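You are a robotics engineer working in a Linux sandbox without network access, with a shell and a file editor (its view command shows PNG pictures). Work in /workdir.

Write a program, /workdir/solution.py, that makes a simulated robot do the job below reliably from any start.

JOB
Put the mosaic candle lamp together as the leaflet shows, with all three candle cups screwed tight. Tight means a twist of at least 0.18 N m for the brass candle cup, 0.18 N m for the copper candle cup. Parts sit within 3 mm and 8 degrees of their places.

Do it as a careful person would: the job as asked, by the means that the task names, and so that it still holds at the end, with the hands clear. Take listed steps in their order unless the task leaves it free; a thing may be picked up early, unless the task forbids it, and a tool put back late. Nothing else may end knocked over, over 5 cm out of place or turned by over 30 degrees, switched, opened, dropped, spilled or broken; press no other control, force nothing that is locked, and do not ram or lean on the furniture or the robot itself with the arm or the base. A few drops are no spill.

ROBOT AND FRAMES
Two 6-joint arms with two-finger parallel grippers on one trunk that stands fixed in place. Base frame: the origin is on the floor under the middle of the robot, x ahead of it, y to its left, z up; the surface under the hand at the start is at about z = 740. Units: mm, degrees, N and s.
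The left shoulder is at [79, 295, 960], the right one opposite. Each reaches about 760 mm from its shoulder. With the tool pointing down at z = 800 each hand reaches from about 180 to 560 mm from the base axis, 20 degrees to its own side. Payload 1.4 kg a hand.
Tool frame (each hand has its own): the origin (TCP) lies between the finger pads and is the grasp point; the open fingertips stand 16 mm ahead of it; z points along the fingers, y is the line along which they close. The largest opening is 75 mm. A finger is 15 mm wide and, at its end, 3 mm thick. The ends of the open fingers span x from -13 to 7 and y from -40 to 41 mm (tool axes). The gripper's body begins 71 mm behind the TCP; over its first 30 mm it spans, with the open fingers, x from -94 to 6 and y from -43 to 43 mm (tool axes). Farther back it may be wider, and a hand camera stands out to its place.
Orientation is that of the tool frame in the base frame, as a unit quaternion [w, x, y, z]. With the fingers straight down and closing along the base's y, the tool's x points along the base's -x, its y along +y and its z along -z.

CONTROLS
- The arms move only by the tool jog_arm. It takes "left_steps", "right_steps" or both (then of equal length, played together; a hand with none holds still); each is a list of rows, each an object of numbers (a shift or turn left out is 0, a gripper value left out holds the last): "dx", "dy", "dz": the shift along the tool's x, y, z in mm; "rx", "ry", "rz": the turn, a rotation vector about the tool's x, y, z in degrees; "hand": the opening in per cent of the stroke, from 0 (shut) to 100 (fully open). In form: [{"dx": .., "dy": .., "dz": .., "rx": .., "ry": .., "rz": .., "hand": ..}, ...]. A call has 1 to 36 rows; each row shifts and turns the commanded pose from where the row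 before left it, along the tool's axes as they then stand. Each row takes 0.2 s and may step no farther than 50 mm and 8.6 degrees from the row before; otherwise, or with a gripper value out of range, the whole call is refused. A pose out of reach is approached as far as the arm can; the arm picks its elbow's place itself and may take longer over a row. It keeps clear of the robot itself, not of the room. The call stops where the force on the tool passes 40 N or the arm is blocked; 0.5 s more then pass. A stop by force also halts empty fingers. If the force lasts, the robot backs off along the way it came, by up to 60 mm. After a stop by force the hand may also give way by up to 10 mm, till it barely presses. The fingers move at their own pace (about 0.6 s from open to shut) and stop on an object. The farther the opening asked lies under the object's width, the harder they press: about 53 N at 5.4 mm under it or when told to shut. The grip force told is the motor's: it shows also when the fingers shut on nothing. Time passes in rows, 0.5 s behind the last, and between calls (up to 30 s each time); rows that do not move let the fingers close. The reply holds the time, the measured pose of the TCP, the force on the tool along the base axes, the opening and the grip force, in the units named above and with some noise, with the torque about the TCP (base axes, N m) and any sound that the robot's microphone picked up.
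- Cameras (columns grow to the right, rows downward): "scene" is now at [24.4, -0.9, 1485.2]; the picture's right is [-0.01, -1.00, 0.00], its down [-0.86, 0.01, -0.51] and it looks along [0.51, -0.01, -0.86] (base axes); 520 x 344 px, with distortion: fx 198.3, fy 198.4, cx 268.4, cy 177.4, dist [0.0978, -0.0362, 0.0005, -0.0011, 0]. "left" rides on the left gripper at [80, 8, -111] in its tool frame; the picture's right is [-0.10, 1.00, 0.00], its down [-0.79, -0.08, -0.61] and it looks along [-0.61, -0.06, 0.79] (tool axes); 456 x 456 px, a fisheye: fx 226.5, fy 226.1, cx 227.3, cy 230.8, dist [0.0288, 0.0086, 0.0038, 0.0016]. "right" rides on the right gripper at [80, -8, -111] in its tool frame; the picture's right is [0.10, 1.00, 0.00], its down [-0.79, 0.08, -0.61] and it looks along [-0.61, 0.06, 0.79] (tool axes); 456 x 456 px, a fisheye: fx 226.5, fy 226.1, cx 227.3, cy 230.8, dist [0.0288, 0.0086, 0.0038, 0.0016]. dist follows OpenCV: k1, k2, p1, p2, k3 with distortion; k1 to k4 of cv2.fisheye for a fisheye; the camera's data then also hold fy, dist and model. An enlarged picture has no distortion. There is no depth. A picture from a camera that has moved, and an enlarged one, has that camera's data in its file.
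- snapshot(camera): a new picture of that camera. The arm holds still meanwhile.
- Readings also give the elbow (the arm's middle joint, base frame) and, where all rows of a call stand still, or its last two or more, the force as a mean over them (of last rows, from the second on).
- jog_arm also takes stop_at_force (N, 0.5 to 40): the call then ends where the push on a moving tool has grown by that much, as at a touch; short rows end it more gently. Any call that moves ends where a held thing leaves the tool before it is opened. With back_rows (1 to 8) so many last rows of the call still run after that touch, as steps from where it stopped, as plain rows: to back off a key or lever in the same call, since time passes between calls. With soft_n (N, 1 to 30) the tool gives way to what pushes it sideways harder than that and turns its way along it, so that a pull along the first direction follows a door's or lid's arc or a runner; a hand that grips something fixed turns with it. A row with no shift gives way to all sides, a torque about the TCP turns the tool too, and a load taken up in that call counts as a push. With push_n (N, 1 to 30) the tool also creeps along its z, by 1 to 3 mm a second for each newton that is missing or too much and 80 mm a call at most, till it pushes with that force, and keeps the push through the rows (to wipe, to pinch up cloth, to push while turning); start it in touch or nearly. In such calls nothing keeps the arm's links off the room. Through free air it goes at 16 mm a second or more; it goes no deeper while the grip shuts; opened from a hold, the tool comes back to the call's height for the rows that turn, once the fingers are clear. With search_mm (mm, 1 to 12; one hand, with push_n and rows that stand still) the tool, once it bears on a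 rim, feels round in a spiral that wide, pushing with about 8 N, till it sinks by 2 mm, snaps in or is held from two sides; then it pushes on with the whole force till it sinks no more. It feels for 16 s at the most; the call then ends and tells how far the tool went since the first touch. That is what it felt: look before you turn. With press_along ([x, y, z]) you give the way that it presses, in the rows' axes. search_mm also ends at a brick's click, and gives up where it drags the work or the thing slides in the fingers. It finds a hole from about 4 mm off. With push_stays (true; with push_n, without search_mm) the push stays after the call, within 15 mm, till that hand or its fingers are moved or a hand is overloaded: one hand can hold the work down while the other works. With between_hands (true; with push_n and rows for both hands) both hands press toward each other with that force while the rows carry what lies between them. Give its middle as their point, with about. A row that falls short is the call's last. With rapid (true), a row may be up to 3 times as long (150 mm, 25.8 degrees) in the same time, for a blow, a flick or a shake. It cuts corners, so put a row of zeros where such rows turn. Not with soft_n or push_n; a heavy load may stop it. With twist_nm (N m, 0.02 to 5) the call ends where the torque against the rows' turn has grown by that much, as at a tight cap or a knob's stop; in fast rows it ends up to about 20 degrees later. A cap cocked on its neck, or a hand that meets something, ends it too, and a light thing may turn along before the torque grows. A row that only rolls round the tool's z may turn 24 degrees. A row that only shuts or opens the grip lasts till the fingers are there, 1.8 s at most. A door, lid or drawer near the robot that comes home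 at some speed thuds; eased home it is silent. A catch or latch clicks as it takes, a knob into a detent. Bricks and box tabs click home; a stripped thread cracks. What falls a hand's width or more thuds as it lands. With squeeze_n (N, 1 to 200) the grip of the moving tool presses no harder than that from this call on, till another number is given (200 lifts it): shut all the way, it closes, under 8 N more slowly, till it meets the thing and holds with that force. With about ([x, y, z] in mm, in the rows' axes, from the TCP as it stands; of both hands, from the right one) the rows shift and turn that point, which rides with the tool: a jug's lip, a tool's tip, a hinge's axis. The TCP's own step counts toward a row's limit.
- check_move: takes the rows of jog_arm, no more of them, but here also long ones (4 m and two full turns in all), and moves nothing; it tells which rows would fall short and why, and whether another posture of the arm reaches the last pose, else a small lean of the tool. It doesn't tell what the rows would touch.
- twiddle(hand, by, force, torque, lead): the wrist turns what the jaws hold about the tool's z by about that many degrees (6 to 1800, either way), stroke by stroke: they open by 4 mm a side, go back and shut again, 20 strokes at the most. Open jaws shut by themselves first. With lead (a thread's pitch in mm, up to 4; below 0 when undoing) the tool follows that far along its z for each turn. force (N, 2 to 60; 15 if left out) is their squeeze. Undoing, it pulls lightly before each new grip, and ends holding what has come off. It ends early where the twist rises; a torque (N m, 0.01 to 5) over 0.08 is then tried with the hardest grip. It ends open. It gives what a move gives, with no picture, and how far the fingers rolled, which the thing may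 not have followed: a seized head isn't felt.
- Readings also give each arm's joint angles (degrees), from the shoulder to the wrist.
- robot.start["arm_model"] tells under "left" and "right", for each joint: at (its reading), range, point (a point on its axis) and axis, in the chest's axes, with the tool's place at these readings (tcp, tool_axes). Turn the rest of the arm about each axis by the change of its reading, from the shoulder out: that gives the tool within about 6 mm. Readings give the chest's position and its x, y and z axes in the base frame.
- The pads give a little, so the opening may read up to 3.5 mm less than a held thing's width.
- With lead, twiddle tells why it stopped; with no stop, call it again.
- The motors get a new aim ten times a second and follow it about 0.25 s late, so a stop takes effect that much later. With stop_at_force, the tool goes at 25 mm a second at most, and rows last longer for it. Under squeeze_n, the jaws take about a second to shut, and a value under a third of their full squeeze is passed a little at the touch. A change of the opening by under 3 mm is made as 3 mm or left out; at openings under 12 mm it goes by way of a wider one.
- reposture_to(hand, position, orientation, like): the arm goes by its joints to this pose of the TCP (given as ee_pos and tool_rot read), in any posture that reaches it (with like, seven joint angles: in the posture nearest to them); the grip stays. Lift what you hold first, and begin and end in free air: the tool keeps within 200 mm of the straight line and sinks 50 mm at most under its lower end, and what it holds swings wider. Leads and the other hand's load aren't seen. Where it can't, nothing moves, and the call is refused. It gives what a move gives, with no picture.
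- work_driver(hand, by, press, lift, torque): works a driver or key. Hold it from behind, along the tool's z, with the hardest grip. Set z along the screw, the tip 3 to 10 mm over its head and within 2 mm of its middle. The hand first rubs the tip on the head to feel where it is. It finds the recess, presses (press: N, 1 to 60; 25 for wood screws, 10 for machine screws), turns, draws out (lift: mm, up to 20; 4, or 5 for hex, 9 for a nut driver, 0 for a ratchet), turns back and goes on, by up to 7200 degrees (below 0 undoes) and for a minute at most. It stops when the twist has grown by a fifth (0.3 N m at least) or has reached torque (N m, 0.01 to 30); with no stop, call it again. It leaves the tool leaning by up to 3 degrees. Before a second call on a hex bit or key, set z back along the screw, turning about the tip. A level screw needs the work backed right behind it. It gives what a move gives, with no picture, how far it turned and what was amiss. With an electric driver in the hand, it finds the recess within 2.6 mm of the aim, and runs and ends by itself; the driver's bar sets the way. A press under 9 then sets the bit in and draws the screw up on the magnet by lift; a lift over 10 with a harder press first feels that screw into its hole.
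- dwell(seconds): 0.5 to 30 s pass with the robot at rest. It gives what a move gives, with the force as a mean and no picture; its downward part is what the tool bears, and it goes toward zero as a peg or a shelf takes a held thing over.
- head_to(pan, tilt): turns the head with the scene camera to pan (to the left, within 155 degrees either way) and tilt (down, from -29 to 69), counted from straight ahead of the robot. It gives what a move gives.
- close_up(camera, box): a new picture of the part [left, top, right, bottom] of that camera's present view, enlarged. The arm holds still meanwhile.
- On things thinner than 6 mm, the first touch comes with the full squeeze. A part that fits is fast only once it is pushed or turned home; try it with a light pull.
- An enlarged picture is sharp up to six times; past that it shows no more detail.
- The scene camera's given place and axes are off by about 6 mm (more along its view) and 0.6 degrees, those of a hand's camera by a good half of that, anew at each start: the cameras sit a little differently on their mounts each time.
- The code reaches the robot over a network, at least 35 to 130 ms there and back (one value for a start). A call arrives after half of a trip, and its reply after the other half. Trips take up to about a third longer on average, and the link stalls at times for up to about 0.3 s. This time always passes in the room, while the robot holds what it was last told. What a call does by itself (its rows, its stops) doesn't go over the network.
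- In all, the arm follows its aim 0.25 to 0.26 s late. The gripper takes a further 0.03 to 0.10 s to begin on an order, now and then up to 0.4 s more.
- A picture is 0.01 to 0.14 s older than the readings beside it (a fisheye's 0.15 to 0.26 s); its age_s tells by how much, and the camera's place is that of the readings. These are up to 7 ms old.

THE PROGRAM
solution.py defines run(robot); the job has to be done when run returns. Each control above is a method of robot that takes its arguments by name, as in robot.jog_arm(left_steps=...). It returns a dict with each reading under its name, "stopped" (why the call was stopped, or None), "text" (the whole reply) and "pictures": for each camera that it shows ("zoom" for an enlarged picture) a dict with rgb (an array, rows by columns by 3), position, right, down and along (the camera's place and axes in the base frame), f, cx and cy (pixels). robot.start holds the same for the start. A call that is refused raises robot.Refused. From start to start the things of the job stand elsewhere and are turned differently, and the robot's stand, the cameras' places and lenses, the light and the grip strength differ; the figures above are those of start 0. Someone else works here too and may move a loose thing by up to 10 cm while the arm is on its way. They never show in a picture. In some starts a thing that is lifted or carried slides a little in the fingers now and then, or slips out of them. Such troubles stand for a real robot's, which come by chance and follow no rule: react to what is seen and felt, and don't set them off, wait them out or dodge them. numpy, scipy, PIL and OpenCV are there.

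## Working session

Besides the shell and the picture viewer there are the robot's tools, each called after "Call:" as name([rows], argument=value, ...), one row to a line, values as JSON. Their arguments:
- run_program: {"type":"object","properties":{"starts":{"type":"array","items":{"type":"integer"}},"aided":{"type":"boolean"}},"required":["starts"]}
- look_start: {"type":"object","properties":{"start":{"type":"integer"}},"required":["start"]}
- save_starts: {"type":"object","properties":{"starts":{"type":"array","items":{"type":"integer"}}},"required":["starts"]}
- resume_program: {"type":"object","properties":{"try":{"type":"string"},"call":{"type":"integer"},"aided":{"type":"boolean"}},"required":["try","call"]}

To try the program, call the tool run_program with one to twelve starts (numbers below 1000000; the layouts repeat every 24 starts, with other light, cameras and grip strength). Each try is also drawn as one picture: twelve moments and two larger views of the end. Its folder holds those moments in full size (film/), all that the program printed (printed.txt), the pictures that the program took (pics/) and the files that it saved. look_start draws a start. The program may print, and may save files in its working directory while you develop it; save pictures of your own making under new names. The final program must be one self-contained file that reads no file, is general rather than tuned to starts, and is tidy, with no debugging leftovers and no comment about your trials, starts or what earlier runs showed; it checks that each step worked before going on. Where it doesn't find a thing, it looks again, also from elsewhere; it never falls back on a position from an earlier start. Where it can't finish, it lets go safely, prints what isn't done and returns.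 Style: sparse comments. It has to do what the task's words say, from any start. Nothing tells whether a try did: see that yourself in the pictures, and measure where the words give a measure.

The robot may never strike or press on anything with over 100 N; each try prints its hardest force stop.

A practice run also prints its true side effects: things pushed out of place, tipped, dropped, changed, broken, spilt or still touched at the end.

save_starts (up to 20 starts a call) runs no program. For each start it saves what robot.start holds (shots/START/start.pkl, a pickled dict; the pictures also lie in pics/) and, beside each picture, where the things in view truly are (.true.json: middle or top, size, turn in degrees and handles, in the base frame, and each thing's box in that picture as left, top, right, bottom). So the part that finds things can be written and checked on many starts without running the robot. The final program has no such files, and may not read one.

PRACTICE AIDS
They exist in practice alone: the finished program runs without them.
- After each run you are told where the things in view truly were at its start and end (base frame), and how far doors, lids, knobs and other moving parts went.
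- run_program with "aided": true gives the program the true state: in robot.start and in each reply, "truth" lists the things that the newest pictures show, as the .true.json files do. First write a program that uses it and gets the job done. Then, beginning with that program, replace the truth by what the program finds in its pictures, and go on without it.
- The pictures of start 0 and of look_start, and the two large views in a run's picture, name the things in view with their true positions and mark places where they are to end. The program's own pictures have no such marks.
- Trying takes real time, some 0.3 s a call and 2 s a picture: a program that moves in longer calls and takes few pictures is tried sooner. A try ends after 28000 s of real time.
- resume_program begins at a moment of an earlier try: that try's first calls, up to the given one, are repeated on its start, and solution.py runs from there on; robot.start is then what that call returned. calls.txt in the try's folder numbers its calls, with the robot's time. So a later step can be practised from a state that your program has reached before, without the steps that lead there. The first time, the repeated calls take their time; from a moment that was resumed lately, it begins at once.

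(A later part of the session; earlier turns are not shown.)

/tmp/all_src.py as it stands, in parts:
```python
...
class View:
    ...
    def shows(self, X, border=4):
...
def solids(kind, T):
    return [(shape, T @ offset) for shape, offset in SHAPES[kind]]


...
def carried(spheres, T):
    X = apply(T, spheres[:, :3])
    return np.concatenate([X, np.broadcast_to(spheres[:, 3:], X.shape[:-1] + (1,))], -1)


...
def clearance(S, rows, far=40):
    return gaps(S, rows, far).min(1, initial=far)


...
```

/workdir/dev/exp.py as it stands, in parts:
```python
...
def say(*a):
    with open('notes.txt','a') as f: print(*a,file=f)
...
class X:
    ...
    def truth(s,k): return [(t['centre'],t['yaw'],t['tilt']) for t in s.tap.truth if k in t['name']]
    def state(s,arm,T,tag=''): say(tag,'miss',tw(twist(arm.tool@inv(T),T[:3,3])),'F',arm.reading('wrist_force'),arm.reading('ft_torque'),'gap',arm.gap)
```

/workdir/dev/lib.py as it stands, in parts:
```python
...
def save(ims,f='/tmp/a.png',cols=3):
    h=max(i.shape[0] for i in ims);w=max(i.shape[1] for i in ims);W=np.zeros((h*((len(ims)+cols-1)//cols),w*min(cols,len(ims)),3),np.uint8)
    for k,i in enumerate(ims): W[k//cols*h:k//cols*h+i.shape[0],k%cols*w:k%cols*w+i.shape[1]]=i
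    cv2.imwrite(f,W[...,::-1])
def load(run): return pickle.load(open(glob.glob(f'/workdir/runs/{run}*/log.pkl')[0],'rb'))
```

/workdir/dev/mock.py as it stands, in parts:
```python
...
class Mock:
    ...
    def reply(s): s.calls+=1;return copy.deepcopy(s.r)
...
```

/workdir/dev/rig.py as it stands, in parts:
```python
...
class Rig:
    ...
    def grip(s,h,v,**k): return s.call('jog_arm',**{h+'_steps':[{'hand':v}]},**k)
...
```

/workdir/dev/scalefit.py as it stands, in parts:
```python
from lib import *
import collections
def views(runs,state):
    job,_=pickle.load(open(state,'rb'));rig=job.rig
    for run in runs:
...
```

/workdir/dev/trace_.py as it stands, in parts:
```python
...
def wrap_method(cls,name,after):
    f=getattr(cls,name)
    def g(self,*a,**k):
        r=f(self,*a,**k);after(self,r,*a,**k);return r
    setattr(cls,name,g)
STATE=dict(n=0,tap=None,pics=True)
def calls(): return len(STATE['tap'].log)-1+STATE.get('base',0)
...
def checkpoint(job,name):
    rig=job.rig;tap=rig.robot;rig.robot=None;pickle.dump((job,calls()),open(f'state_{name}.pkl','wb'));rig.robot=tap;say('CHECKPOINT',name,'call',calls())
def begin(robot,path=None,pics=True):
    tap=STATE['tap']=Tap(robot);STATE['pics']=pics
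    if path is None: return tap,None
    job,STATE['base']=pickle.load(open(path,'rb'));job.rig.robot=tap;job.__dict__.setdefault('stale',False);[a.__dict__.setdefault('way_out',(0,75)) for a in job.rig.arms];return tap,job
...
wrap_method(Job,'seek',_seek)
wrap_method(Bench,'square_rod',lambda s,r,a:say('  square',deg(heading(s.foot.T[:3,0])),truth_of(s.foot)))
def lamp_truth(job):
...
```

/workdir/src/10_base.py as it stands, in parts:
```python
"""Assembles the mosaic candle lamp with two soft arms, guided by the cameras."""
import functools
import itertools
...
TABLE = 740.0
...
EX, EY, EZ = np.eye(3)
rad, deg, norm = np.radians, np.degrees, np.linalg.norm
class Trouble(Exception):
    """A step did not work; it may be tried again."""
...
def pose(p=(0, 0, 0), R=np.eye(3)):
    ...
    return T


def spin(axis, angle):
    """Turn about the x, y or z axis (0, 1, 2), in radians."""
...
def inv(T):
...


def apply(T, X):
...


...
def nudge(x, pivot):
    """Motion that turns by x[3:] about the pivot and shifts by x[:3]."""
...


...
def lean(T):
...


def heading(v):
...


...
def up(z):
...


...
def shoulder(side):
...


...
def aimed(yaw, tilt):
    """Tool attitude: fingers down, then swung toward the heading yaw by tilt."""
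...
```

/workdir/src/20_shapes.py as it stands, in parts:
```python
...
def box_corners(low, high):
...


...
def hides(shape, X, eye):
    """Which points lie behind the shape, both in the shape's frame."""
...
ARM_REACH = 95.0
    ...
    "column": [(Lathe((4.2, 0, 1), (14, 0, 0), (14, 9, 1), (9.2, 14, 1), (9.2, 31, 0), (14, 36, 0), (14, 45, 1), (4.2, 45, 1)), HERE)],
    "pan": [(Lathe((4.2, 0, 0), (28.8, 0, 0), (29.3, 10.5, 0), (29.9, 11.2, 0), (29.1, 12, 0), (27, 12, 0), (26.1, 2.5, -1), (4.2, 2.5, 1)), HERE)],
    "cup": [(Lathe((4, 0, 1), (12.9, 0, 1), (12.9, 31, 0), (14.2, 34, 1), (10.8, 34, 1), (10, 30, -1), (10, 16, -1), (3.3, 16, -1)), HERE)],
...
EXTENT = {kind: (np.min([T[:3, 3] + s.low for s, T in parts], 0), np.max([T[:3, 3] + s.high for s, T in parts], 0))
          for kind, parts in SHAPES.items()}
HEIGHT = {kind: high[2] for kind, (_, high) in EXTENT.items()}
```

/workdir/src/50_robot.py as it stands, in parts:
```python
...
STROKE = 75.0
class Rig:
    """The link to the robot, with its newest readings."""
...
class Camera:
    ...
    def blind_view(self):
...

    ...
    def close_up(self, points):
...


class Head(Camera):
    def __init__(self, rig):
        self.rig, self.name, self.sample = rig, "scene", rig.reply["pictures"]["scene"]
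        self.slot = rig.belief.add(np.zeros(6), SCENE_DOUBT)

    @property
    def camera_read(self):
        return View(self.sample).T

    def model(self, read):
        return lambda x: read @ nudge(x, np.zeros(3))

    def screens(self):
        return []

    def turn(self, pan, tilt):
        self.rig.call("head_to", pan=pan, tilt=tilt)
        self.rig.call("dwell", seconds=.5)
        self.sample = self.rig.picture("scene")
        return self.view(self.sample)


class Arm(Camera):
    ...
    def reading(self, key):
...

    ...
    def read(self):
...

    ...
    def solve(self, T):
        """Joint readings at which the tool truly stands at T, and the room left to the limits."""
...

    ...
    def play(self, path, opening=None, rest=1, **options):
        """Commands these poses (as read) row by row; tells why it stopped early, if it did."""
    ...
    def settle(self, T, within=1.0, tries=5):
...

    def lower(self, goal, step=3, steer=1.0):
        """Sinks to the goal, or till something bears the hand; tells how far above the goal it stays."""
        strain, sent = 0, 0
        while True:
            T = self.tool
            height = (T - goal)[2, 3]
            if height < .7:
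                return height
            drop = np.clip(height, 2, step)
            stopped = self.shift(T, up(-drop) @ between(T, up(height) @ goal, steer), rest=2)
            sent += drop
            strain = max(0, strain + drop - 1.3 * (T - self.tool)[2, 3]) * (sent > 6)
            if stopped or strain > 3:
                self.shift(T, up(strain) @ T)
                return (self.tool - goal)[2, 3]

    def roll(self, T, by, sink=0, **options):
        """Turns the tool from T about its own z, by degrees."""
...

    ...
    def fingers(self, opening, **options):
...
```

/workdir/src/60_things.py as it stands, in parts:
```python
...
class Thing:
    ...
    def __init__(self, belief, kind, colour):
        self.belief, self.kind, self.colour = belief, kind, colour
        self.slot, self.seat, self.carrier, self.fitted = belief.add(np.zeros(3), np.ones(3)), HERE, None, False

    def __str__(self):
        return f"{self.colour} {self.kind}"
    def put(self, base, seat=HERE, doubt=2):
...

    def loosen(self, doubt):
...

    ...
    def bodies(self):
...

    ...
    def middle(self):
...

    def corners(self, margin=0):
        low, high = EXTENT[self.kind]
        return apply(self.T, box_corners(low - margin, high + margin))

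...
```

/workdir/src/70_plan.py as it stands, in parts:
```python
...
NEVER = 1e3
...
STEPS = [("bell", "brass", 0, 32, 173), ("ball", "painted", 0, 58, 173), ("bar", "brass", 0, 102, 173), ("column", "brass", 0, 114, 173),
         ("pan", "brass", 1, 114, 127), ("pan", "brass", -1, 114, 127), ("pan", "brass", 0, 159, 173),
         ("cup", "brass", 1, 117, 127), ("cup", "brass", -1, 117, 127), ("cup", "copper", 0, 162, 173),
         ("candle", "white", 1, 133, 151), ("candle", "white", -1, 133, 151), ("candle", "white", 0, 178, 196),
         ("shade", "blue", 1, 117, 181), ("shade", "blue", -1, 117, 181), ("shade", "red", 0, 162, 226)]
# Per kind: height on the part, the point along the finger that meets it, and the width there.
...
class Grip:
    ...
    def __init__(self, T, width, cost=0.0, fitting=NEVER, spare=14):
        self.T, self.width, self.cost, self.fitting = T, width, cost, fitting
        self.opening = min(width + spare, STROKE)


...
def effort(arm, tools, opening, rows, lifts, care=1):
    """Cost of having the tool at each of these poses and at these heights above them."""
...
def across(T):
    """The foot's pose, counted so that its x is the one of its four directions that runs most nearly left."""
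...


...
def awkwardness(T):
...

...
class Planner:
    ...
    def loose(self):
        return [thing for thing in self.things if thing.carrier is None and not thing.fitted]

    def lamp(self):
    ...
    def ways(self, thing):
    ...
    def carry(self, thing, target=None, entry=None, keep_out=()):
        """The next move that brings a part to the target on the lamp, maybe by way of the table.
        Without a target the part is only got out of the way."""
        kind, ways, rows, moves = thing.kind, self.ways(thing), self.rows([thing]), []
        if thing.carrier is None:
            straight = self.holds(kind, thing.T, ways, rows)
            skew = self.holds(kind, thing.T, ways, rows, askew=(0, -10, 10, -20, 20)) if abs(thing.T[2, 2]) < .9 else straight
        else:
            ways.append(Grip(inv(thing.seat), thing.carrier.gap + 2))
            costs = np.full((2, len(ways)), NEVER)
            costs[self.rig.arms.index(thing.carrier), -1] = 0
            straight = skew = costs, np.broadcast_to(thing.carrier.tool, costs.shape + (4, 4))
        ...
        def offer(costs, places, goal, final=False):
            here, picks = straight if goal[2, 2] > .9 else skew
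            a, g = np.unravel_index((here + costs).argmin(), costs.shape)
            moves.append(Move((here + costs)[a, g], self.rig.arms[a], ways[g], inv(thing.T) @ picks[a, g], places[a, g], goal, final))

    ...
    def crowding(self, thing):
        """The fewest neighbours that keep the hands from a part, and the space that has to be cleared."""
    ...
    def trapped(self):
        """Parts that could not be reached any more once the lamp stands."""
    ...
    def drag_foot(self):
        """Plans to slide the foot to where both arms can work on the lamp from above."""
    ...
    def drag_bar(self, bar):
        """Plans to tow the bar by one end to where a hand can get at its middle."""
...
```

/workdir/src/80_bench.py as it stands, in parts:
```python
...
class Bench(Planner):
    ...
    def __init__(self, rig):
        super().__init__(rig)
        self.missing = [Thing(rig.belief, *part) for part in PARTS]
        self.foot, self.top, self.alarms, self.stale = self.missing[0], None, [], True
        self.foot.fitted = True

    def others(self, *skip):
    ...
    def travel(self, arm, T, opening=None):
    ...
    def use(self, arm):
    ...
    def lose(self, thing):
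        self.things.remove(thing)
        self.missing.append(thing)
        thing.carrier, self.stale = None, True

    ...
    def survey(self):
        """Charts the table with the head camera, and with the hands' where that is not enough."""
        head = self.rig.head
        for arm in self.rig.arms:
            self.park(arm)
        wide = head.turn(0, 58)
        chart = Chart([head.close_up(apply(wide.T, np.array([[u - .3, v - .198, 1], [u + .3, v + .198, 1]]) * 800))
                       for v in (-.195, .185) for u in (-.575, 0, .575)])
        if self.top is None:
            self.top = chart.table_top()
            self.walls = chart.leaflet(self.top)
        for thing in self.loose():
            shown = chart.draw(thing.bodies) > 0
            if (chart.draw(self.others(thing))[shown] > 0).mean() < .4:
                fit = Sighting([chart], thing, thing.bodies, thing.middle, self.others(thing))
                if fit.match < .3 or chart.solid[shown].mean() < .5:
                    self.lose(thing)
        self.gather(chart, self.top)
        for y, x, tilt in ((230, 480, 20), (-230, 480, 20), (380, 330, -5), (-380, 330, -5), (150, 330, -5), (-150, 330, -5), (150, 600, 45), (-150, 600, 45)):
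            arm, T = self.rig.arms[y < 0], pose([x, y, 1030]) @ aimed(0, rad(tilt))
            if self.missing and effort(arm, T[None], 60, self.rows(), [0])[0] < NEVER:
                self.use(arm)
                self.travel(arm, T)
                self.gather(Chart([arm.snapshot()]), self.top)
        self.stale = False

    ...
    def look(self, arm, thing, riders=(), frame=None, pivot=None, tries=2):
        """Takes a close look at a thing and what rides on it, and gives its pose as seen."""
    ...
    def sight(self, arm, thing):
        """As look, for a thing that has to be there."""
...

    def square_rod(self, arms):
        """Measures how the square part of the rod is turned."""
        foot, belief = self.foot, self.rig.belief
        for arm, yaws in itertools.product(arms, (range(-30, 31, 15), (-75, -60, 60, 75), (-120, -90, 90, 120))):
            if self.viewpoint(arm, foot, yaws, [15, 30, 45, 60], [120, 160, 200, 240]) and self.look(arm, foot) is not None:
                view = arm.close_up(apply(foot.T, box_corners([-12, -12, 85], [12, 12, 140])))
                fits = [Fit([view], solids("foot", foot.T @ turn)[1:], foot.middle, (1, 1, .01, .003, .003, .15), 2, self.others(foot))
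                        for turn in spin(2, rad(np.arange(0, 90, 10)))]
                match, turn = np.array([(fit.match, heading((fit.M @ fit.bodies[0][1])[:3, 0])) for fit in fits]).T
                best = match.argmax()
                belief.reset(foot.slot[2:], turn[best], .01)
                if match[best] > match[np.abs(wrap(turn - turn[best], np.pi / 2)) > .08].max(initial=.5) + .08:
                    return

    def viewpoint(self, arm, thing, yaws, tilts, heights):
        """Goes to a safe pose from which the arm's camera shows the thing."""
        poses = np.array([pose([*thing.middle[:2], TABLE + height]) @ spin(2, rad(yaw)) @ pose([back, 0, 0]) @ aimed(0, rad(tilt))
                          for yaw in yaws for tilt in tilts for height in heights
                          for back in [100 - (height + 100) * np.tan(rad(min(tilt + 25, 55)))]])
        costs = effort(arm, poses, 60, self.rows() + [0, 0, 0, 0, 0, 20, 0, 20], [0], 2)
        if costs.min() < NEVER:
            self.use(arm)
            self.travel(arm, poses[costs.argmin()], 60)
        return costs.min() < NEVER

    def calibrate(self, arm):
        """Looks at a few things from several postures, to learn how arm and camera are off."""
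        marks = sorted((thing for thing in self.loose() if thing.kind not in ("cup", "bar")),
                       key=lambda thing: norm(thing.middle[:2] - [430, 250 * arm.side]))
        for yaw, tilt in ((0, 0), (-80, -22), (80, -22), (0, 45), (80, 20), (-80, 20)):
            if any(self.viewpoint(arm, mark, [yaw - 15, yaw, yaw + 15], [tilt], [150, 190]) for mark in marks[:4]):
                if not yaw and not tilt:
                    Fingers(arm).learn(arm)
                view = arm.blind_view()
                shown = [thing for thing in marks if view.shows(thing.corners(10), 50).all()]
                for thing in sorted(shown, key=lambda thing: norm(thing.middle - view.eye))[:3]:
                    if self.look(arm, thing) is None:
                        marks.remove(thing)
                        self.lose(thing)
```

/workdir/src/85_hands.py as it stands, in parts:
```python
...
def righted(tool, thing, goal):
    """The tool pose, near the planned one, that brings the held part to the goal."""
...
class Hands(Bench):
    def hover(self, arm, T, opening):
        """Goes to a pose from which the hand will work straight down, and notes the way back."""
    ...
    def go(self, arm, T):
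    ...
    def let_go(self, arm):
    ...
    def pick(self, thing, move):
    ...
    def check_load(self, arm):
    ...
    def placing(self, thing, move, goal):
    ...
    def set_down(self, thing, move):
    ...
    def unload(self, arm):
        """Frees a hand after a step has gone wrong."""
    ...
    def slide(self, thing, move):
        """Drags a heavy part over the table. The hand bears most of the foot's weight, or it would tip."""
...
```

View /tmp/a.png

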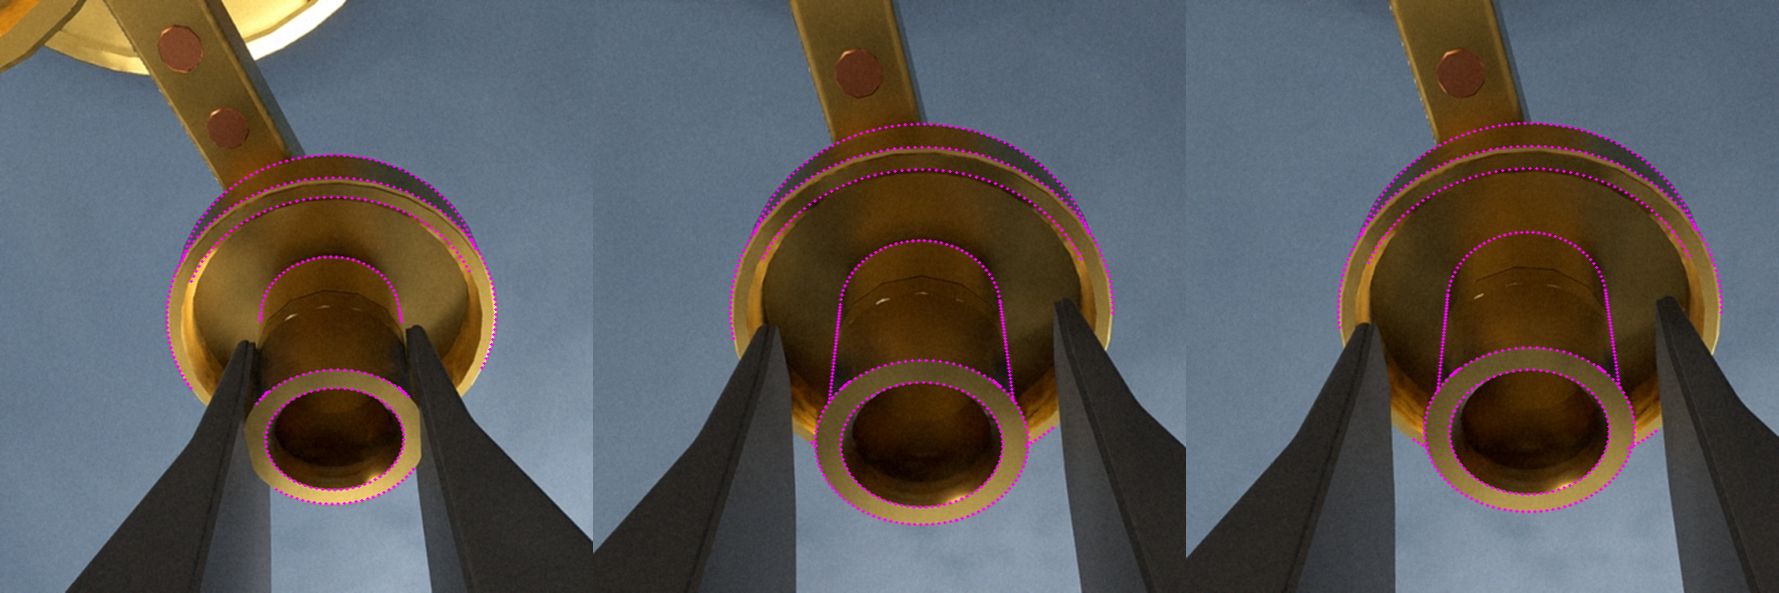

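```bash
cd /workdir; cat src/62_scan.py src/40_belief.py
```

```text
# ---------------------------------------------------------------- finding things on the table

CHART_TOP, CHART_SIZE = np.array([950.0, 760]), np.array([800, 1520])


def disc(r):
    return cv2.getStructuringElement(cv2.MORPH_ELLIPSE, (2 * r + 1,) * 2)


def morph(mask, how, kernel):
    return cv2.morphologyEx(mask.astype(np.uint8), how, kernel) > 0


def on_table(rows, columns):
    return np.stack(np.broadcast_arrays(CHART_TOP[0] - rows, CHART_TOP[1] - columns, TABLE), -1)


class Chart(View):
    """Views from one place, redrawn as if the camera looked straight down, at a pixel a millimetre."""

    def __init__(self, views):
        first, eye = views[0], views[0].eye
        coarse = on_table(*np.indices(CHART_SIZE // 4) * 4 + 1.5)
        steep = norm(coarse[..., :2] - eye[:2], axis=-1) < 1.5 * (eye[2] - TABLE)
        rgb, self.valid = np.zeros((*CHART_SIZE, 3), np.uint8), np.zeros(CHART_SIZE, bool)
        for view in views:
            seen = steep.copy()
            seen[steep] = view.shows(coarse[steep], 3)
            seen = cv2.resize(seen.astype(np.float32), None, fx=4, fy=4) > .8
            rgb[seen] = sample(view.rgb, cv2.resize(view.project(coarse), None, fx=4, fy=4))[seen]
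            self.valid |= seen
        cy, cx = CHART_TOP - eye[:2]
        super().__init__(dict(rgb=rgb, position=eye, right=-EY, down=-EX, along=-EZ, f=eye[2] - TABLE, cx=cx, cy=cy), screens=first.screens)
        mount = inv(first.T) @ self.T
        self.slot, self.model = first.slot, lambda x: first.model(x) @ mount
        self.read_colours()

    def read_colours(self):
        """Tint is redness, greenness and brightness against the bare table near by."""
        logs = np.log(cv2.GaussianBlur(self.rgb.astype(np.float32), (0, 0), .8) + 6)
        tint = logs @ np.array([[1, 0, -1], [-.5, 1, -.5], [.33, .33, .33]], np.float32).T
        inner = np.s_[150:720:3, 230:1290:3]
        if self.valid[inner].any():
            tint -= np.median(tint[inner][self.valid[inner]], axis=0)
        bare = (self.valid & (np.abs(tint) < [.2, .08, .6]).all(-1))[::4, ::4, None].astype(np.float32)
        ground = cv2.GaussianBlur(np.dstack([tint[::4, ::4] * bare, bare]), (0, 0), 10)
        self.tint = tint - cv2.resize(ground[..., :3] / (ground[..., 3:] + .01), None, fx=4, fy=4)
        a, b, light = self.tint.transpose(2, 0, 1)
        dark = 1 - light.clip(max=0)
        solid = (a / .2 / dark) ** 2 + (b / .09 / dark) ** 2 + (light.clip(0) / .35) ** 2 > 1
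        solid = morph(morph(solid & self.valid, cv2.MORPH_CLOSE, disc(2)), cv2.MORPH_OPEN, disc(2))
        _, labels, stats, _ = cv2.connectedComponentsWithStats((~solid).astype(np.uint8))
        self.solid = solid | (stats[:, cv2.CC_STAT_AREA] < 1500)[labels]

    def draw(self, bodies, mask=None, corner=(0, 0)):
        """Adds what the bodies cover to the mask."""
        mask = np.zeros(CHART_SIZE, np.uint8) if mask is None else mask
        for shape, T in bodies:
            for piece in shape.pieces:
                X = apply(T, piece)
                X[:, 2] = X[:, 2].clip(max=self.eye[2] - 15)
                cv2.fillConvexPoly(mask, cv2.convexHull(np.round((self.project(X) - corner) * 8).astype(np.int32)), 1, shift=3)
        return mask

    def table_top(self):
        _, labels, stats, _ = cv2.connectedComponentsWithStats(morph(self.valid & ~self.solid, cv2.MORPH_OPEN, disc(20)).astype(np.uint8))
        bare = labels == 1 + stats[1:, cv2.CC_STAT_AREA].argmax()
        top = cv2.fillConvexPoly(np.zeros(CHART_SIZE, np.uint8), cv2.convexHull(cv2.findNonZero(bare.astype(np.uint8))), 1)
        return morph(top, cv2.MORPH_ERODE, disc(6))

    def leaflet(self, top):
        """The standing leaflet, as a wall on its front edge."""
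        paper = self.solid & top & (np.abs(self.tint[..., :2] - [.3, .02]) < [.3, .09]).all(-1) & (self.tint[..., 2] > 0)
        paper = morph(morph(paper, cv2.MORPH_CLOSE, disc(12)), cv2.MORPH_OPEN, np.ones((35, 35), np.uint8))
        outlines = cv2.findContours(paper.astype(np.uint8), cv2.RETR_EXTERNAL, cv2.CHAIN_APPROX_NONE)[0]
        if not outlines:
            return []
        X = on_table(*max(outlines, key=cv2.contourArea)[:, 0, ::-1].T)
        depths = [(apply(spin(2, -a), X)[:, 0], a) for a in rad(np.arange(-20, 20.1, .5))]
        turn = spin(2, max(depths, key=lambda each: (each[0] < each[0].min() + 6).sum())[1])
        X = apply(inv(turn), X)
        front = X[X[:, 0] < X[:, 0].min() + 30]
        outward = 90 * np.sign(front[:, 1].mean())
        low, high = front.min(0) + [0, min(outward, 0), 0], front.max(0) + [150, max(outward, 0), 300]
        return [(Block((low - high) / 2 * [1, 1, 0], (high - low) / 2 * [1, 1, 2]), turn @ pose([*(low + high)[:2] / 2, TABLE]))]


# Redness and greenness of the paints.
TINTS = {"brass": (1.1, .21), "copper": (1.1, -.05), "white": (.33, .02), "painted": (-.22, .15), "blue": (.1, -.02), "red": (.85, -.14)}
# Angles at which a part can rest, the usual one first.
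PITCHES = {"foot": (0,), "bar": (0,), "bell": (0, 114, 180), "ball": (0, 90, 180), "column": (0, 90), "pan": (0, 180),
           "cup": (88, 0, 180), "candle": (0, 90), "shade": (0, 90, 180)}


@functools.cache
def resting(kind, pitch):
    T = spin(1, rad(pitch)) @ up(-HEIGHT[kind] / 2)
    return up(-min(apply(T @ offset, piece)[:, 2].min() for shape, offset in SHAPES[kind] for piece in shape.pieces)) @ T


def placements(chart, evidence, blob, kind, colour):
    """Ways in which a part could account for a blob, with their scores."""
    rows, columns = blob
    spot, out = on_table(rows.mean(), columns.mean()), []
    for rank, pitch in enumerate(PITCHES[kind]):
        seat = resting(kind, pitch)
        scale = 1 - (apply(seat, [0, 0, min(HEIGHT[kind] / 2, 12 if kind == "foot" else 99)])[2]) / chart.f
        start = pose([*(chart.eye + (spot - chart.eye) * scale)[:2], TABLE])
        for yaw in range(0, 180, 5 if kind == "bar" else 15 if pitch % 180 else 180):
            T = start @ spin(2, rad(yaw)) @ seat
            bodies = solids(kind, T)[:1 if kind == "foot" else None]
            U = chart.project(np.vstack([apply(P, box_corners(shape.low, shape.high)) for shape, P in bodies]).clip(max=chart.eye + [1e4, 1e4, -15]))
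            corner, size = U.min(0).astype(int) - 8, np.ptp(U, axis=0).astype(int) + 16
            if size.max() > 400:
                break
            shape = chart.draw(bodies, np.zeros(size[::-1], np.uint8), corner)
            if not len(rows) / (30 if len(rows) > 6000 else 8) < shape.sum() < 2.2 * len(rows):
                break
            ring = cv2.dilate(shape, disc(7)) - cv2.dilate(shape, disc(3))
            rx, ry = np.ptp(columns) // 2, np.ptp(rows) // 2
            window = np.ix_(np.arange(corner[1] - ry, corner[1] + size[1] + ry).clip(0, CHART_SIZE[0] - 1),
                            np.arange(corner[0] - rx, corner[0] + size[0] + rx).clip(0, CHART_SIZE[1] - 1))
            e, solid = evidence[window], (evidence[window] > 0).astype(np.float32)
            total = lambda image, mask: cv2.matchTemplate(image, mask.astype(np.float32), cv2.TM_CCORR)
            a, b = (total(chart.tint[..., k][window] * solid, shape) / (total(solid, shape) + 1) - TINTS[colour][k] for k in (0, 1))
            score = total(e, shape) / shape.sum() - total(solid, ring) / ring.sum() - (np.hypot(a / .3, b / .08) - 1).clip(0) / 2
            i, j = np.unravel_index(score.argmax(), score.shape)
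            if score[i, j] < -.1 and kind != "bar":
                break
            out.append((score[i, j] - .2 * (rank > 0), pose([(ry - i) * scale, (rx - j) * scale, 0]) @ T @ inv(seat), seat))
    return sorted(out, key=lambda each: -each[0])


def find(chart, region, wanted, known):
    """Looks for the wanted parts (kind, colour) in the region; known bodies are passed over."""
    wanted, known, found, rated = list(wanted), list(known), [], {}
    while wanted:
        open_ = region & chart.valid & ~morph(chart.draw(known), cv2.MORPH_DILATE, disc(3))
        evidence = np.where(chart.solid, 1, -1).astype(np.float32) * open_
        count, labels, stats, _ = cv2.connectedComponentsWithStats(morph(evidence > 0, cv2.MORPH_OPEN, disc(3)).astype(np.uint8))
        guesses = []
        for k in np.flatnonzero((stats[:, cv2.CC_STAT_AREA] > 200) & (stats[:, cv2.CC_STAT_AREA] < 60000)):
            key = tuple(stats[k])
            if key not in rated:
                blob = np.nonzero(labels == k)
                rated[key] = [guess for part in set(wanted) for guess in confirmed(chart, placements(chart, evidence, blob, *part), part, known)]
            guesses += [guess for guess in rated[key] if guess[1] in wanted]
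        score, part, base, seat = max(guesses, key=lambda guess: guess[0], default=(0,) * 4)
        if score < .9:
            break
        wanted.remove(part)
        found.append((part, base, seat, score))
        known += solids(part[0], base @ seat)
    return found


def confirmed(chart, guesses, part, known):
    """Scores the best placements by their edges too."""
    for score, base, seat in guesses[:2]:
        if score > .3:
            for turn in (0, np.pi) if abs(seat[2, 2]) < .9 else (0,):
                T = base @ spin(2, turn)
                fit = Fit([chart], solids(part[0], T @ seat), T[:3, 3], (2, 2, .01, 1e-4, 1e-4, .1), fixed=known)
                yield score + fit.match, part, fit.M @ T, seat


PARTS = [("foot", "brass"), ("bell", "brass"), ("ball", "painted"), ("bar", "brass"), ("column", "brass"), *[("pan", "brass")] * 3,
         *[("cup", "brass")] * 2, ("cup", "copper"), *[("candle", "white")] * 3, *[("shade", "blue")] * 2, ("shade", "red")]


# ---------------------------------------------------------------- what is known of arms, cameras and things

# Per arm: joint offsets, sag of the two wrist joints, the arm's mount, the hand camera's mount.
ARM_GUESS = np.r_[np.zeros(6), rad([.45, .5]), 0, 0, 0, 0, rad(-1), 0, np.zeros(6)]
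ARM_DOUBT = np.r_[rad([.7, 1, 1.3, 2.5, 2, 2, .3, .3]), 15, 10, 6, rad([.4, .4, .5]), 2.5, 2.5, 3.5, rad([.3, .3, .3])]
SCENE_DOUBT = np.r_[5, 5, 9, rad([.5, .5, .5])]
LENS = np.array([80, 0, -111.0])


def droop(side, q, x):
    """True less read joint angles."""
    F = frames(side, q)
    weight = apply(F[6], [[-35, 0, -115]])[..., 0, :]
    load = [np.cross(weight - F[j][..., :3, 3], -EZ)[..., None, :] @ axis[..., None] / 100
            for j, axis in ((3, F[3][..., :3, 1]), (4, side * F[4][..., :3, 2]))]
    return x[:6] + (load[0] * x[6] * np.eye(6)[3] + load[1] * x[7] * np.eye(6)[4])[..., 0, :]


def true_tool(side, q, x):
    return nudge(x[8:14], shoulder(side)) @ frames(side, q + droop(side, q, x))[6]


class Belief:
    """Kalman filter over the errors of arms and cameras and the places (x, y, turn) of things."""

    def __init__(self):
        self.x, self.P = np.zeros(0), np.zeros((0, 0))

    def add(self, guess, doubt):
        first = len(self.x)
        self.x, self.P = np.r_[self.x, guess], np.pad(self.P, (0, len(guess)))
        slot = np.arange(first, len(self.x))
        self.reset(slot, guess, doubt)
        return slot

    def reset(self, slot, guess, doubt):
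        self.x[slot], self.P[slot], self.P[:, slot] = guess, 0, 0
        self.P[slot, slot] = np.square(doubt)

    def slopes(self, slot, model, pivot):
        """How the twist of a modelled pose about the pivot depends on the state."""
        H, x = np.zeros((6, len(self.x))), self.x[slot]
        back = inv(model(x))
        H[:, slot] = np.transpose([twist(model(x + d) @ back, pivot) for d in np.eye(len(x)) * 1e-5]) * 1e5
        return H

    def learn(self, H, spread, found, left):
        """Takes in a twist that was expected within spread and is now known within left."""
        gain = self.P @ H.T @ np.linalg.inv(spread)
        self.x = self.x + gain @ found
        self.P = self.P - gain @ (spread - left) @ gain.T
        self.P = (self.P + self.P.T) / 2
```

```bash
cd /workdir; cat > src/90_job.py <<'EOF'


# ---------------------------------------------------------------- the job

TIGHT = .38  # N m over the wrist's own friction: twice what is asked, as the reading is rough
THREAD = 3.2  # how far over its seat a cup rests before it is turned


class Job(Hands):
    def __init__(self, rig):
        super().__init__(rig)
        self.bar = next(thing for thing in self.missing if thing.kind == "bar")
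        self.stacks, self.done, self.uncalibrated, self.slack_cup = {side: [] for side in (1, 0, -1)}, 0, list(rig.arms), None

    def fetch(self, thing, target=None, entry=None, keep_out=(), depth=0):
        """Gets a part into the right hand for the target, or else out of the way."""
        for _ in range(10):
            move = self.carry(thing, target, entry, keep_out)
            if move is None:
                blockers, space = self.crowding(thing)
                if blockers and depth < 3:
                    for other in blockers:
                        self.fetch(other, keep_out=[*keep_out, space], depth=depth + 1)
                elif thing is self.bar:
                    self.haul(thing)
                else:
                    break
            else:
                self.pick(thing, move)
                if move.final:
                    return move
                self.set_down(thing, move)
                if target is None:
                    return None
        raise Trouble(f"no way to move the {thing}")

    def haul(self, thing):
        """Clears a way for the foot or the bar, and slides it."""
        for _ in range(8):
            move, blockers, space = self.drag_foot() if thing is self.foot else self.drag_bar(thing)
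            if move is None:
                break
            if thing is self.foot:
                self.site = move.goal
                blockers += [other for other in self.trapped() if other not in blockers]
            if not blockers:
                return self.slide(thing, move)
            for other in blockers:
                self.fetch(other, keep_out=[space])
        raise Trouble(f"no way to slide the {thing}")

    def site_foot(self):
        """Brings the foot to where both arms reach the whole lamp."""
        if self.foot in self.missing:
            self.stale = True
            raise Trouble("the foot is not to be seen")
        self.site = self.foot.T
        self.square_rod()
        for _ in range(3):
            self.haul(self.foot)
            self.square_rod()
            if awkwardness(self.foot.T) < awkwardness(self.site) + 3:
                break
        self.site, self.foot.fitted = self.foot.T, True

    def anchor(self, side):
        return self.bar if side else self.foot

    def seat_for(self, side, z):
        """A place on the lamp, in its anchor's frame."""
        if side:
            return pose([np.sign(self.bar.T[1, 0]) * side * ARM_REACH, 0, z - self.bar.seat[2, 3]])
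        return inv(self.foot.T) @ across(self.foot.T) @ up(z)

    def look_at_lamp(self, arm, side, top, tries=2):
        anchor = self.anchor(side)
        T = anchor.T @ self.seat_for(side, 0)
        low = [-34, -34, min(top - 30, 114 if side else 159)] if side or len(self.stacks[0]) > 3 else [-66, -66, 0]
        frame = np.vstack([apply(T, box_corners(low, np.abs(low))[::2]), apply(T, box_corners([-15, -15, top], [15, 15, top]))])
        return self.look(arm, anchor, self.stacks[side], frame, apply(T, [0, 0, top]), tries)

    def inspect(self, arm, thing, side, z):
        """A part's pose as it is seen on the lamp, and that pose counted from its seat."""
        anchor, (low, high) = self.anchor(side), EXTENT[thing.kind]
        home, below = anchor.T @ self.seat_for(side, z), [each for each in (anchor, *self.stacks[side]) if each is not thing]
        view = arm.close_up(apply(home, box_corners(np.minimum(low, -30) * [1, 1, .3] - 8, np.maximum(high, 30) + 8)))
        doubt = (2, 2, 3, .02, .02, .02) if side else (1.5, 1.5, 1, .003, .003, .002)
        base = Fit([view], [body for each in below for body in each.bodies], home[:3, 3], doubt, 7,
                   self.others(thing, *below) + solids(thing.kind, home))
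        home = base.M @ home if base.match > .5 else home
        fit = max((Fit([view], solids(thing.kind, up(height) @ home), home[:3, 3], (2, 2, 3, .04, .04, .05), 4, self.others(thing))
                   for height in (0, 5, 10, 16)), key=lambda fit: fit.match)
        seen = fit.M @ fit.bodies[0][1]
        return (seen, inv(home) @ seen) if fit.match > .45 and fit.count > 60 else (None, None)

    def confirm(self, thing, side, z, arm=None):
        """Looks, from other places too if need be, whether a part sits where it belongs."""
        anchor, perch = self.anchor(side), None
        thing.carrier, thing.seat = anchor, self.seat_for(side, z)
        for yaws in [()] * bool(arm) + [(-15, 0, 15), (45, 60, 75), (-45, -60, -75)]:
            if yaws:
                arm = self.viewpoint(self.nearest_arms(thing), thing, yaws, [0, 15, 30], [90, 120, 150, 180])
            if arm:
                self.look_at_lamp(arm, side, z + HEIGHT[thing.kind])
                seen, off = self.inspect(arm, thing, side, z)
                if seen is not None:
                    if norm(off[:2, 3]) < 3.5 and off[2, 3] < 3.5 + THREAD * (thing.kind == "cup") and lean(off) < 7:
                        return self.enrol(thing, side, z, seen)
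                    perch = seen
        if perch is None:
            self.lose(thing)
        else:
            base = pose([*perch[:2, 3], TABLE]) @ spin(2, heading(perch[:3, 0]))
            thing.put(base, inv(base) @ perch)
        raise Trouble(f"the {thing} is not in its place")

    def enrol(self, thing, side, z, seen):
        thing.fitted = True
        if thing is self.bar:
            thing.put(seen, up(z), 1.5)
        else:
            self.stacks[side].append(thing)
        if thing.kind == "cup":
            self.slack_cup = thing
        else:
            self.done += 1

    def aside(self, arm, tool, points):
        """The pose nearest to the given one from which the load does not hide the points."""
        view, rows = arm.blind_view(), self.rows()
        shifts = np.array([(x, y, 0) for x in range(-72, 73, 8) for y in range(-72, 73, 8)])
        for T in pose(shifts[np.argsort(norm(shifts, axis=1))]) @ tool:
            X = apply(arm.tool @ inv(T), points)
            if (view.shows(X).all() and not any(hides(shape, apply(inv(P), X), apply(inv(P), view.eye)).any() for shape, P in arm.load.bodies)
                    and effort(arm, T[None], arm.gap, rows, [0])[0] < NEVER
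                    and clearance(carried(SKIN[arm.load.kind], T[None] @ arm.load.seat), rows)[0] > 4):
                return T
        return tool

    def seek(self, arm):
        """Feels round for the hole, and follows it down."""
        down = -arm.read[2, :3]
        arm.play([], rest=3, push_n=3, search_mm=4, press_along=[float(d) for d in down])

    def present(self, thing, move, side, z, top):
        """Brings the held part over its place; gives the tool's pose at which it would be home."""
        arm, anchor, seat, entry = move.arm, self.anchor(side), self.seat_for(side, z), top - z
        mouth = apply(anchor.T @ seat @ up(entry), box_corners([-9, -9, -6], [9, 9, 0]))
        self.hover(arm, self.aside(arm, up(entry + 22) @ self.placing(thing, move, anchor.T @ seat), mouth), move.grip.opening)
        self.check_load(arm)
        anchor.loosen(1.5)
        if self.look_at_lamp(arm, side, top) is None:
            self.stale = True
            raise Trouble("the lamp is not where it was")
        self.go(arm, up(entry + 20) @ self.placing(thing, move, anchor.T @ seat))
        arm.settle(up(entry + 14) @ righted(move.place, thing, anchor.T @ seat), 1.5)
        seen = self.look_at_lamp(arm, side, top, 1)
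        self.check_load(arm)
        return righted(move.place, thing, (anchor.T if seen is None else seen) @ seat)

    def thread_on(self, arm, place, entry):
        left = arm.lower(up(entry - 6) @ place, 2) + entry - 6
        for _ in range(4):
            if left < entry - 3:
                left = arm.lower(up(-5) @ place, 4, .3) - 5
            if arm.load is self.bar and 3 < left < 18:
                left = self.key_bar(arm, place)
            if left < 3:
                return
            self.seek(arm)
            left = (arm.tool - place)[2, 3]
        raise Trouble(f"the {arm.load} does not go on")

    def key_bar(self, arm, place):
        """Turns the bar to and fro on the rod's shoulder till its square hole takes."""
        for angle in rad([6, -6, 12, -12, 19, -19, 26, -26, 33, -33, 40, -40]):
            turned = nudge(np.r_[np.zeros(5), angle], self.foot.middle) @ place
            arm.settle(up(16) @ turned, 2, 2)
            left = arm.lower(up(-5) @ turned, 3, .3) - 5
            if left < 3:
                self.rig.belief.x[self.foot.slot[2]] += angle
                break
        return left

    def set_on_stud(self, arm, place, side, z):
        """Lowers a cup onto its thread. The bar tips under a push, so only a look tells whether it has entered."""
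        for attempt in range(5):
            arm.lower(up(1) @ place, 2)
            seen, off = self.inspect(arm, arm.load, side, z)
            if seen is not None and off[2, 3] < THREAD + 2.5 and norm(off[:2, 3]) < 2.5:
                return
            if seen is None or attempt % 2:
                self.seek(arm)
            else:
                place = pose((seen @ inv(off) - seen)[:3, 3] * [1, 1, 0] + (arm.tool - place)[:3, 3] * [1, 1, 0]) @ place
                arm.settle(up(16) @ place, 1.5)
        raise Trouble(f"the {arm.load} does not go on")

    def step(self, kind, colour, side, z, top):
        for thing in self.missing:
            if thing.bound_for == (side, z):
                thing.bound_for = None
                self.missing.remove(thing)
                self.things.append(thing)
                return self.confirm(thing, side, z)
        choice = [thing for thing in self.loose() if (thing.kind, thing.colour) == (kind, colour)]
        if not choice:
            self.stale = True
            raise Trouble(f"no {colour} {kind} is to be seen")
        thing = max(choice, key=lambda thing: (thing.raised, side * thing.T[1, 3]))
        move = self.fetch(thing, self.anchor(side).T @ self.seat_for(side, z), top - z + 22)
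        arm, thing.bound_for = move.arm, (side, z)
        place = self.present(thing, move, side, z, top)
        if kind == "cup":
            self.set_on_stud(arm, place, side, z)
        else:
            self.thread_on(arm, place, top - z)
        thing.carrier, thing.seat, thing.bound_for = self.anchor(side), self.seat_for(side, z), None
        self.let_go(arm)
        self.confirm(thing, side, z, arm)

    def widest_stroke(self, cup):
        """The arm that can turn the cup farthest in one go, and the headings from and to which."""
        yaws, rows, best = np.arange(-176, 177, 4.0), self.rows([cup], self.lamp()), (0, None, 0, 0)
        poses = cup.T @ up(28) @ spin(2, -heading(cup.T[:3, 0])) @ aimed(rad(yaws), 0)
        for arm in self.nearest_arms(cup):
            free = (effort(arm, poses, 42, rows, [0, 35]) < NEVER) & (arm.solve(poses)[1] > 8)
            for usable, run in itertools.groupby(zip(free, yaws), lambda each: each[0]):
                run = [yaw for _, yaw in run]
                if usable and run[-1] - run[0] > best[0] + 20:
                    best = run[-1] - run[0], arm, run[-1], run[0]
        if best[1] is None:
            raise Trouble(f"no room to turn the {cup}")
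        return best[1:]

    def tighten(self, arm, T):
        """Twists with the hardest grip; tells whether the cup bore that, and how far the hand has turned."""
        arm.roll(T, 8, rest=3)
        idle, turned = arm.reading("ft_torque")[2], 8
        arm.fingers(0, squeeze_n=200, rest=4)
        while True:
            arm.roll(T @ spin(2, rad(turned)), 5, rest=3)
            torque, turned = arm.reading("ft_torque")[2] - idle, turned + 5
            if torque > TIGHT or torque < (turned - 13) * .008 or turned > 50:
                return torque > TIGHT, turned

    def screw(self, cup, side, z):
        """Runs a cup down with a light grip, which slips when it is home, and then tightens it."""
        arm, first, last = self.widest_stroke(cup)
        self.use(arm)
        self.hover(arm, pose(cup.T[:3, 3] + 63 * EZ) @ aimed(rad(first), 0), 42)
        tight, total = False, 0
        while total < 2600:
            self.anchor(side).loosen(2)
            self.look_at_lamp(arm, side, z + HEIGHT["cup"])
            seen, off = self.inspect(arm, cup, side, z)
            if seen is None:
                raise Trouble(f"the {cup} is not to be seen on its stud")
            if tight:
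                if off[2, 3] > 2:
                    raise Trouble(f"the {cup} binds before it is home")
                self.slack_cup, self.done = None, self.done + 1
                return self.let_go(arm)
            T, turned = pose([*seen[:2, 3], TABLE + z + 28]) @ aimed(rad(first), 0), 0
            arm.settle(T, 2, 3)
            if off[2, 3] < .8 or total > 1000:
                tight, turned = self.tighten(arm, T)
            if not tight:
                arm.fingers(0, squeeze_n=12, rest=4)
                if arm.gap < 20 or arm.roll(T @ spin(2, rad(turned)), first - last - turned, 1.5):
                    raise Trouble(f"the {cup} does not turn")
                total, turned = total + first - last, first - last
            arm.fingers(42, rest=2)
            arm.roll(T @ spin(2, rad(turned)), -turned, -1.5 * (not tight), rest=2)
        raise Trouble(f"the {cup} does not get tight")

    def advance(self):
        for arm in self.rig.arms:
            self.unload(arm)
        if self.stale:
            self.survey()
        if self.uncalibrated:
            self.calibrate(self.uncalibrated[0])
            del self.uncalibrated[0]
        elif not self.foot.fitted:
            self.site_foot()
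        elif self.slack_cup:
            self.screw(self.slack_cup, *STEPS[self.done][2:4])
        else:
            self.step(*STEPS[self.done])

    def assemble(self):
        """Works through the leaflet; whatever goes wrong is tidied up, looked at anew and tried again."""
        setbacks = 0
        while self.done < len(STEPS):
            try:
                self.advance()
                setbacks = 0
            except Trouble:
                setbacks += 1
                if setbacks > 9:
                    raise

    def withdraw(self):
        for arm in self.rig.arms:
            for task in (self.unload, self.park):
                with contextlib.suppress(Trouble):
                    task(arm)


def run(robot):
    job = Job(Rig(robot))
    try:
        job.assemble()
        print("The lamp is put together and its three cups are tight.")
    except Trouble as trouble:
        print(f"Stopped: {trouble}. Not done:", ", ".join(f"{colour} {kind}" for kind, colour, *_ in STEPS[job.done:]))
    job.withdraw()
EOF
python3 - <<'EOF'
import re
def sub(f,a,b,n=1):
    s=open(f).read();assert s.count(a)>=1,(f,a);open(f,'w').write(s.replace(a,b))
sub('src/10_base.py','import functools','import collections\nimport contextlib\nimport functools')
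sub('src/20_shapes.py','(26.1, 2.5, -1), (4.2, 2.5, 1)','(26.1, 4, -1), (4.2, 4, 1)')
sub('src/70_plan.py','''("cup", "brass", 1, 117, 127), ("cup", "brass", -1, 117, 127), ("cup", "copper", 0, 162, 173),
         ("candle", "white", 1, 133, 151), ("candle", "white", -1, 133, 151), ("candle", "white", 0, 178, 196),
         ("shade", "blue", 1, 117, 181), ("shade", "blue", -1, 117, 181), ("shade", "red", 0, 162, 226)]''','''("cup", "brass", 1, 118, 127), ("cup", "brass", -1, 118, 127), ("cup", "copper", 0, 163, 173),
         ("candle", "white", 1, 134, 152), ("candle", "white", -1, 134, 152), ("candle", "white", 0, 179, 197),
         ("shade", "blue", 1, 118, 182), ("shade", "blue", -1, 118, 182), ("shade", "red", 0, 163, 227)]''')
sub('src/60_things.py','''HERE, None, False
''','''HERE, None, False
        self.bound_for, self.grips_tried = None, collections.Counter()
''')
sub('src/60_things.py','''    def corners(self''','''    @property
    def raised(self):
        return self.T[2, 3] > TABLE + 45

    def corners(self''')
sub('src/70_plan.py','''        self.opening = min(width + spare, STROKE)
''','''        self.opening, self.key = min(width + spare, STROKE), T.round(1).tobytes()
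''')
sub('src/70_plan.py','''self.ways(thing), self.rows([thing]), []''','''self.ways(thing), self.rows([thing], self.lamp() if thing.raised else ()), []''')
sub('src/70_plan.py','''            here, picks = straight if goal[2, 2] > .9 else skew
''','''            here, picks = straight if goal[2, 2] > .9 else skew
            here = here + [[3 * thing.grips_tried[arm.name, grip.key] for grip in ways] for arm in self.rig.arms]
''')
sub('src/70_plan.py','''if thing.carrier is None and not thing.fitted]''','''if thing.carrier is None and not thing.fitted and thing is not self.foot]''')
sub('src/85_hands.py','''        self.use(arm)
        self.hover(arm, up(lift)''','''        thing.grips_tried[arm.name, grip.key] += 1
        self.use(arm)
        self.hover(arm, up(lift)''')
sub('src/80_bench.py','''        self.foot.fitted = True
''','')
sub('src/80_bench.py','''        thing.carrier, self.stale = None, True''','''        thing.carrier, thing.fitted, self.stale = None, False, True''')
sub('src/80_bench.py','''        for thing in self.loose():
            shown''','''        for thing in self.loose() + [thing for thing in self.things if thing is self.foot and len(self.lamp()) < 2]:
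            shown''')
sub('src/80_bench.py','''    def square_rod(self, arms):''','''    def square_rod(self):''')
sub('src/80_bench.py','''        for arm, yaws in itertools.product(arms, (range(-30, 31, 15), (-75, -60, 60, 75), (-120, -90, 90, 120))):
            if self.viewpoint(arm, foot, yaws, [15, 30, 45, 60], [120, 160, 200, 240]) and self.look(arm, foot) is not None:
''','''        for arm, yaws in itertools.product(self.nearest_arms(foot), (range(-30, 31, 15), (-75, -60, 60, 75), (-120, -90, 90, 120))):
            if self.viewpoint([arm], foot, yaws, [15, 30, 45, 60], [120, 160, 200, 240]):
                self.sight(arm, foot)
''')
s=open('src/80_bench.py').read()
a=s.index('    def viewpoint');b=s.index('    def calibrate')
s=s[:a]+'''    def nearest_arms(self, thing):
        return sorted(self.rig.arms, key=lambda arm: norm(thing.middle - shoulder(arm.side)))

    def viewpoint(self, arms, thing, yaws, tilts, heights):
        """Takes the first of the arms that can get there to a safe pose from which its camera shows the thing."""
        poses = np.array([pose([*thing.middle[:2], thing.T[2, 3] + height]) @ spin(2, rad(yaw)) @ pose([back, 0, 0]) @ aimed(0, rad(tilt))
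                          for yaw in yaws for tilt in tilts for height in heights
                          for back in [100 - (height + 100) * np.tan(rad(min(tilt + 25, 55)))]])
        for arm in arms:
            costs = effort(arm, poses, 60, self.rows() + [0, 0, 0, 0, 0, 20, 0, 20], [0], 2)
            if costs.min() < NEVER:
                self.use(arm)
                self.travel(arm, poses[costs.argmin()], 60)
                return arm
        return None

'''+s[b:]
s=s.replace('self.viewpoint(arm, mark,','self.viewpoint([arm], mark,')
open('src/80_bench.py','w').write(s)
sub('src/50_robot.py','drop = np.clip(height, 2, step)','drop = np.clip(height, 2, step if steer == 1 else np.clip(height / 4 - 2, step, 9))')
sub('dev/trace_.py',"lambda s,r,a:say('  square'","lambda s,r:say('  square'")
EOF
cat >> dev/trace_.py <<'EOF'
def _insp(s,r,arm,t,side,z): say('  inspect',calls(),t,None if r[0] is None else (r[1][:3,3].round(1),round(float(lean(r[1])),1)))
wrap_method(Job,'inspect',_insp)
def _tight(s,r,arm,T):
    L=STATE['tap'].log[-(int(r[1]-8)//5+2):];say('  tighten',r,[x[2][arm.name+'_ft_torque'][2] for x in L],apply(inv(arm.tool),T[:3,3]).round(1))
wrap_method(Job,'tighten',_tight)
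def _roll(s,r,T,by,*a,**k):
    if by>60: say('  stroke',by,'Mz',s.reading('ft_torque')[2],apply(inv(s.tool),T[:3,3]).round(1),'gap',s.gap,s.reading('grip_force'))
wrap_method(Arm,'roll',_roll)
_adv=Job.advance
def advance(job):
    import traceback
    try: _adv(job)
    except Trouble: raise
    except Exception: say('CRASH',traceback.format_exc());raise
    lamp_truth(job);name='%02d%s'%(job.done,'u%d'%len(job.uncalibrated) if not job.foot.fitted else 's' if job.slack_cup else '')
    say('TIME',job.rig.reply['time']);checkpoint(job,name)
Job.advance=advance
def finish(tap,job):
    try: job.assemble();say('DONE')
    except Trouble as t: say('GAVE UP',t)
    finally:
        try: job.withdraw();lamp_truth(job)
        finally: tap.save()
EOF
cat > solution.py <<'EOF'
import sys; sys.path.insert(0,'/workdir/dev')
from trace_ import *
def run(robot):
    tap,job=begin(robot,'/workdir/runs/023_start3/state_cup.pkl')
    thing,move,place=job.tmp;arm=move.arm
    job.done,job.uncalibrated,job.slack_cup=7,[],None
    for t in job.things: t.bound_for,t.grips_tried=None,collections.Counter()
    job.set_on_stud(arm,up(1)@place,1,118)
    thing.carrier,thing.seat=job.bar,job.seat_for(1,118);job.let_go(arm);job.confirm(thing,1,118,arm)
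    finish(tap,job)
EOF
python3 -c "
import sys; sys.path.insert(0,'dev')
from trace_ import *"
```

```text
(no output)
```

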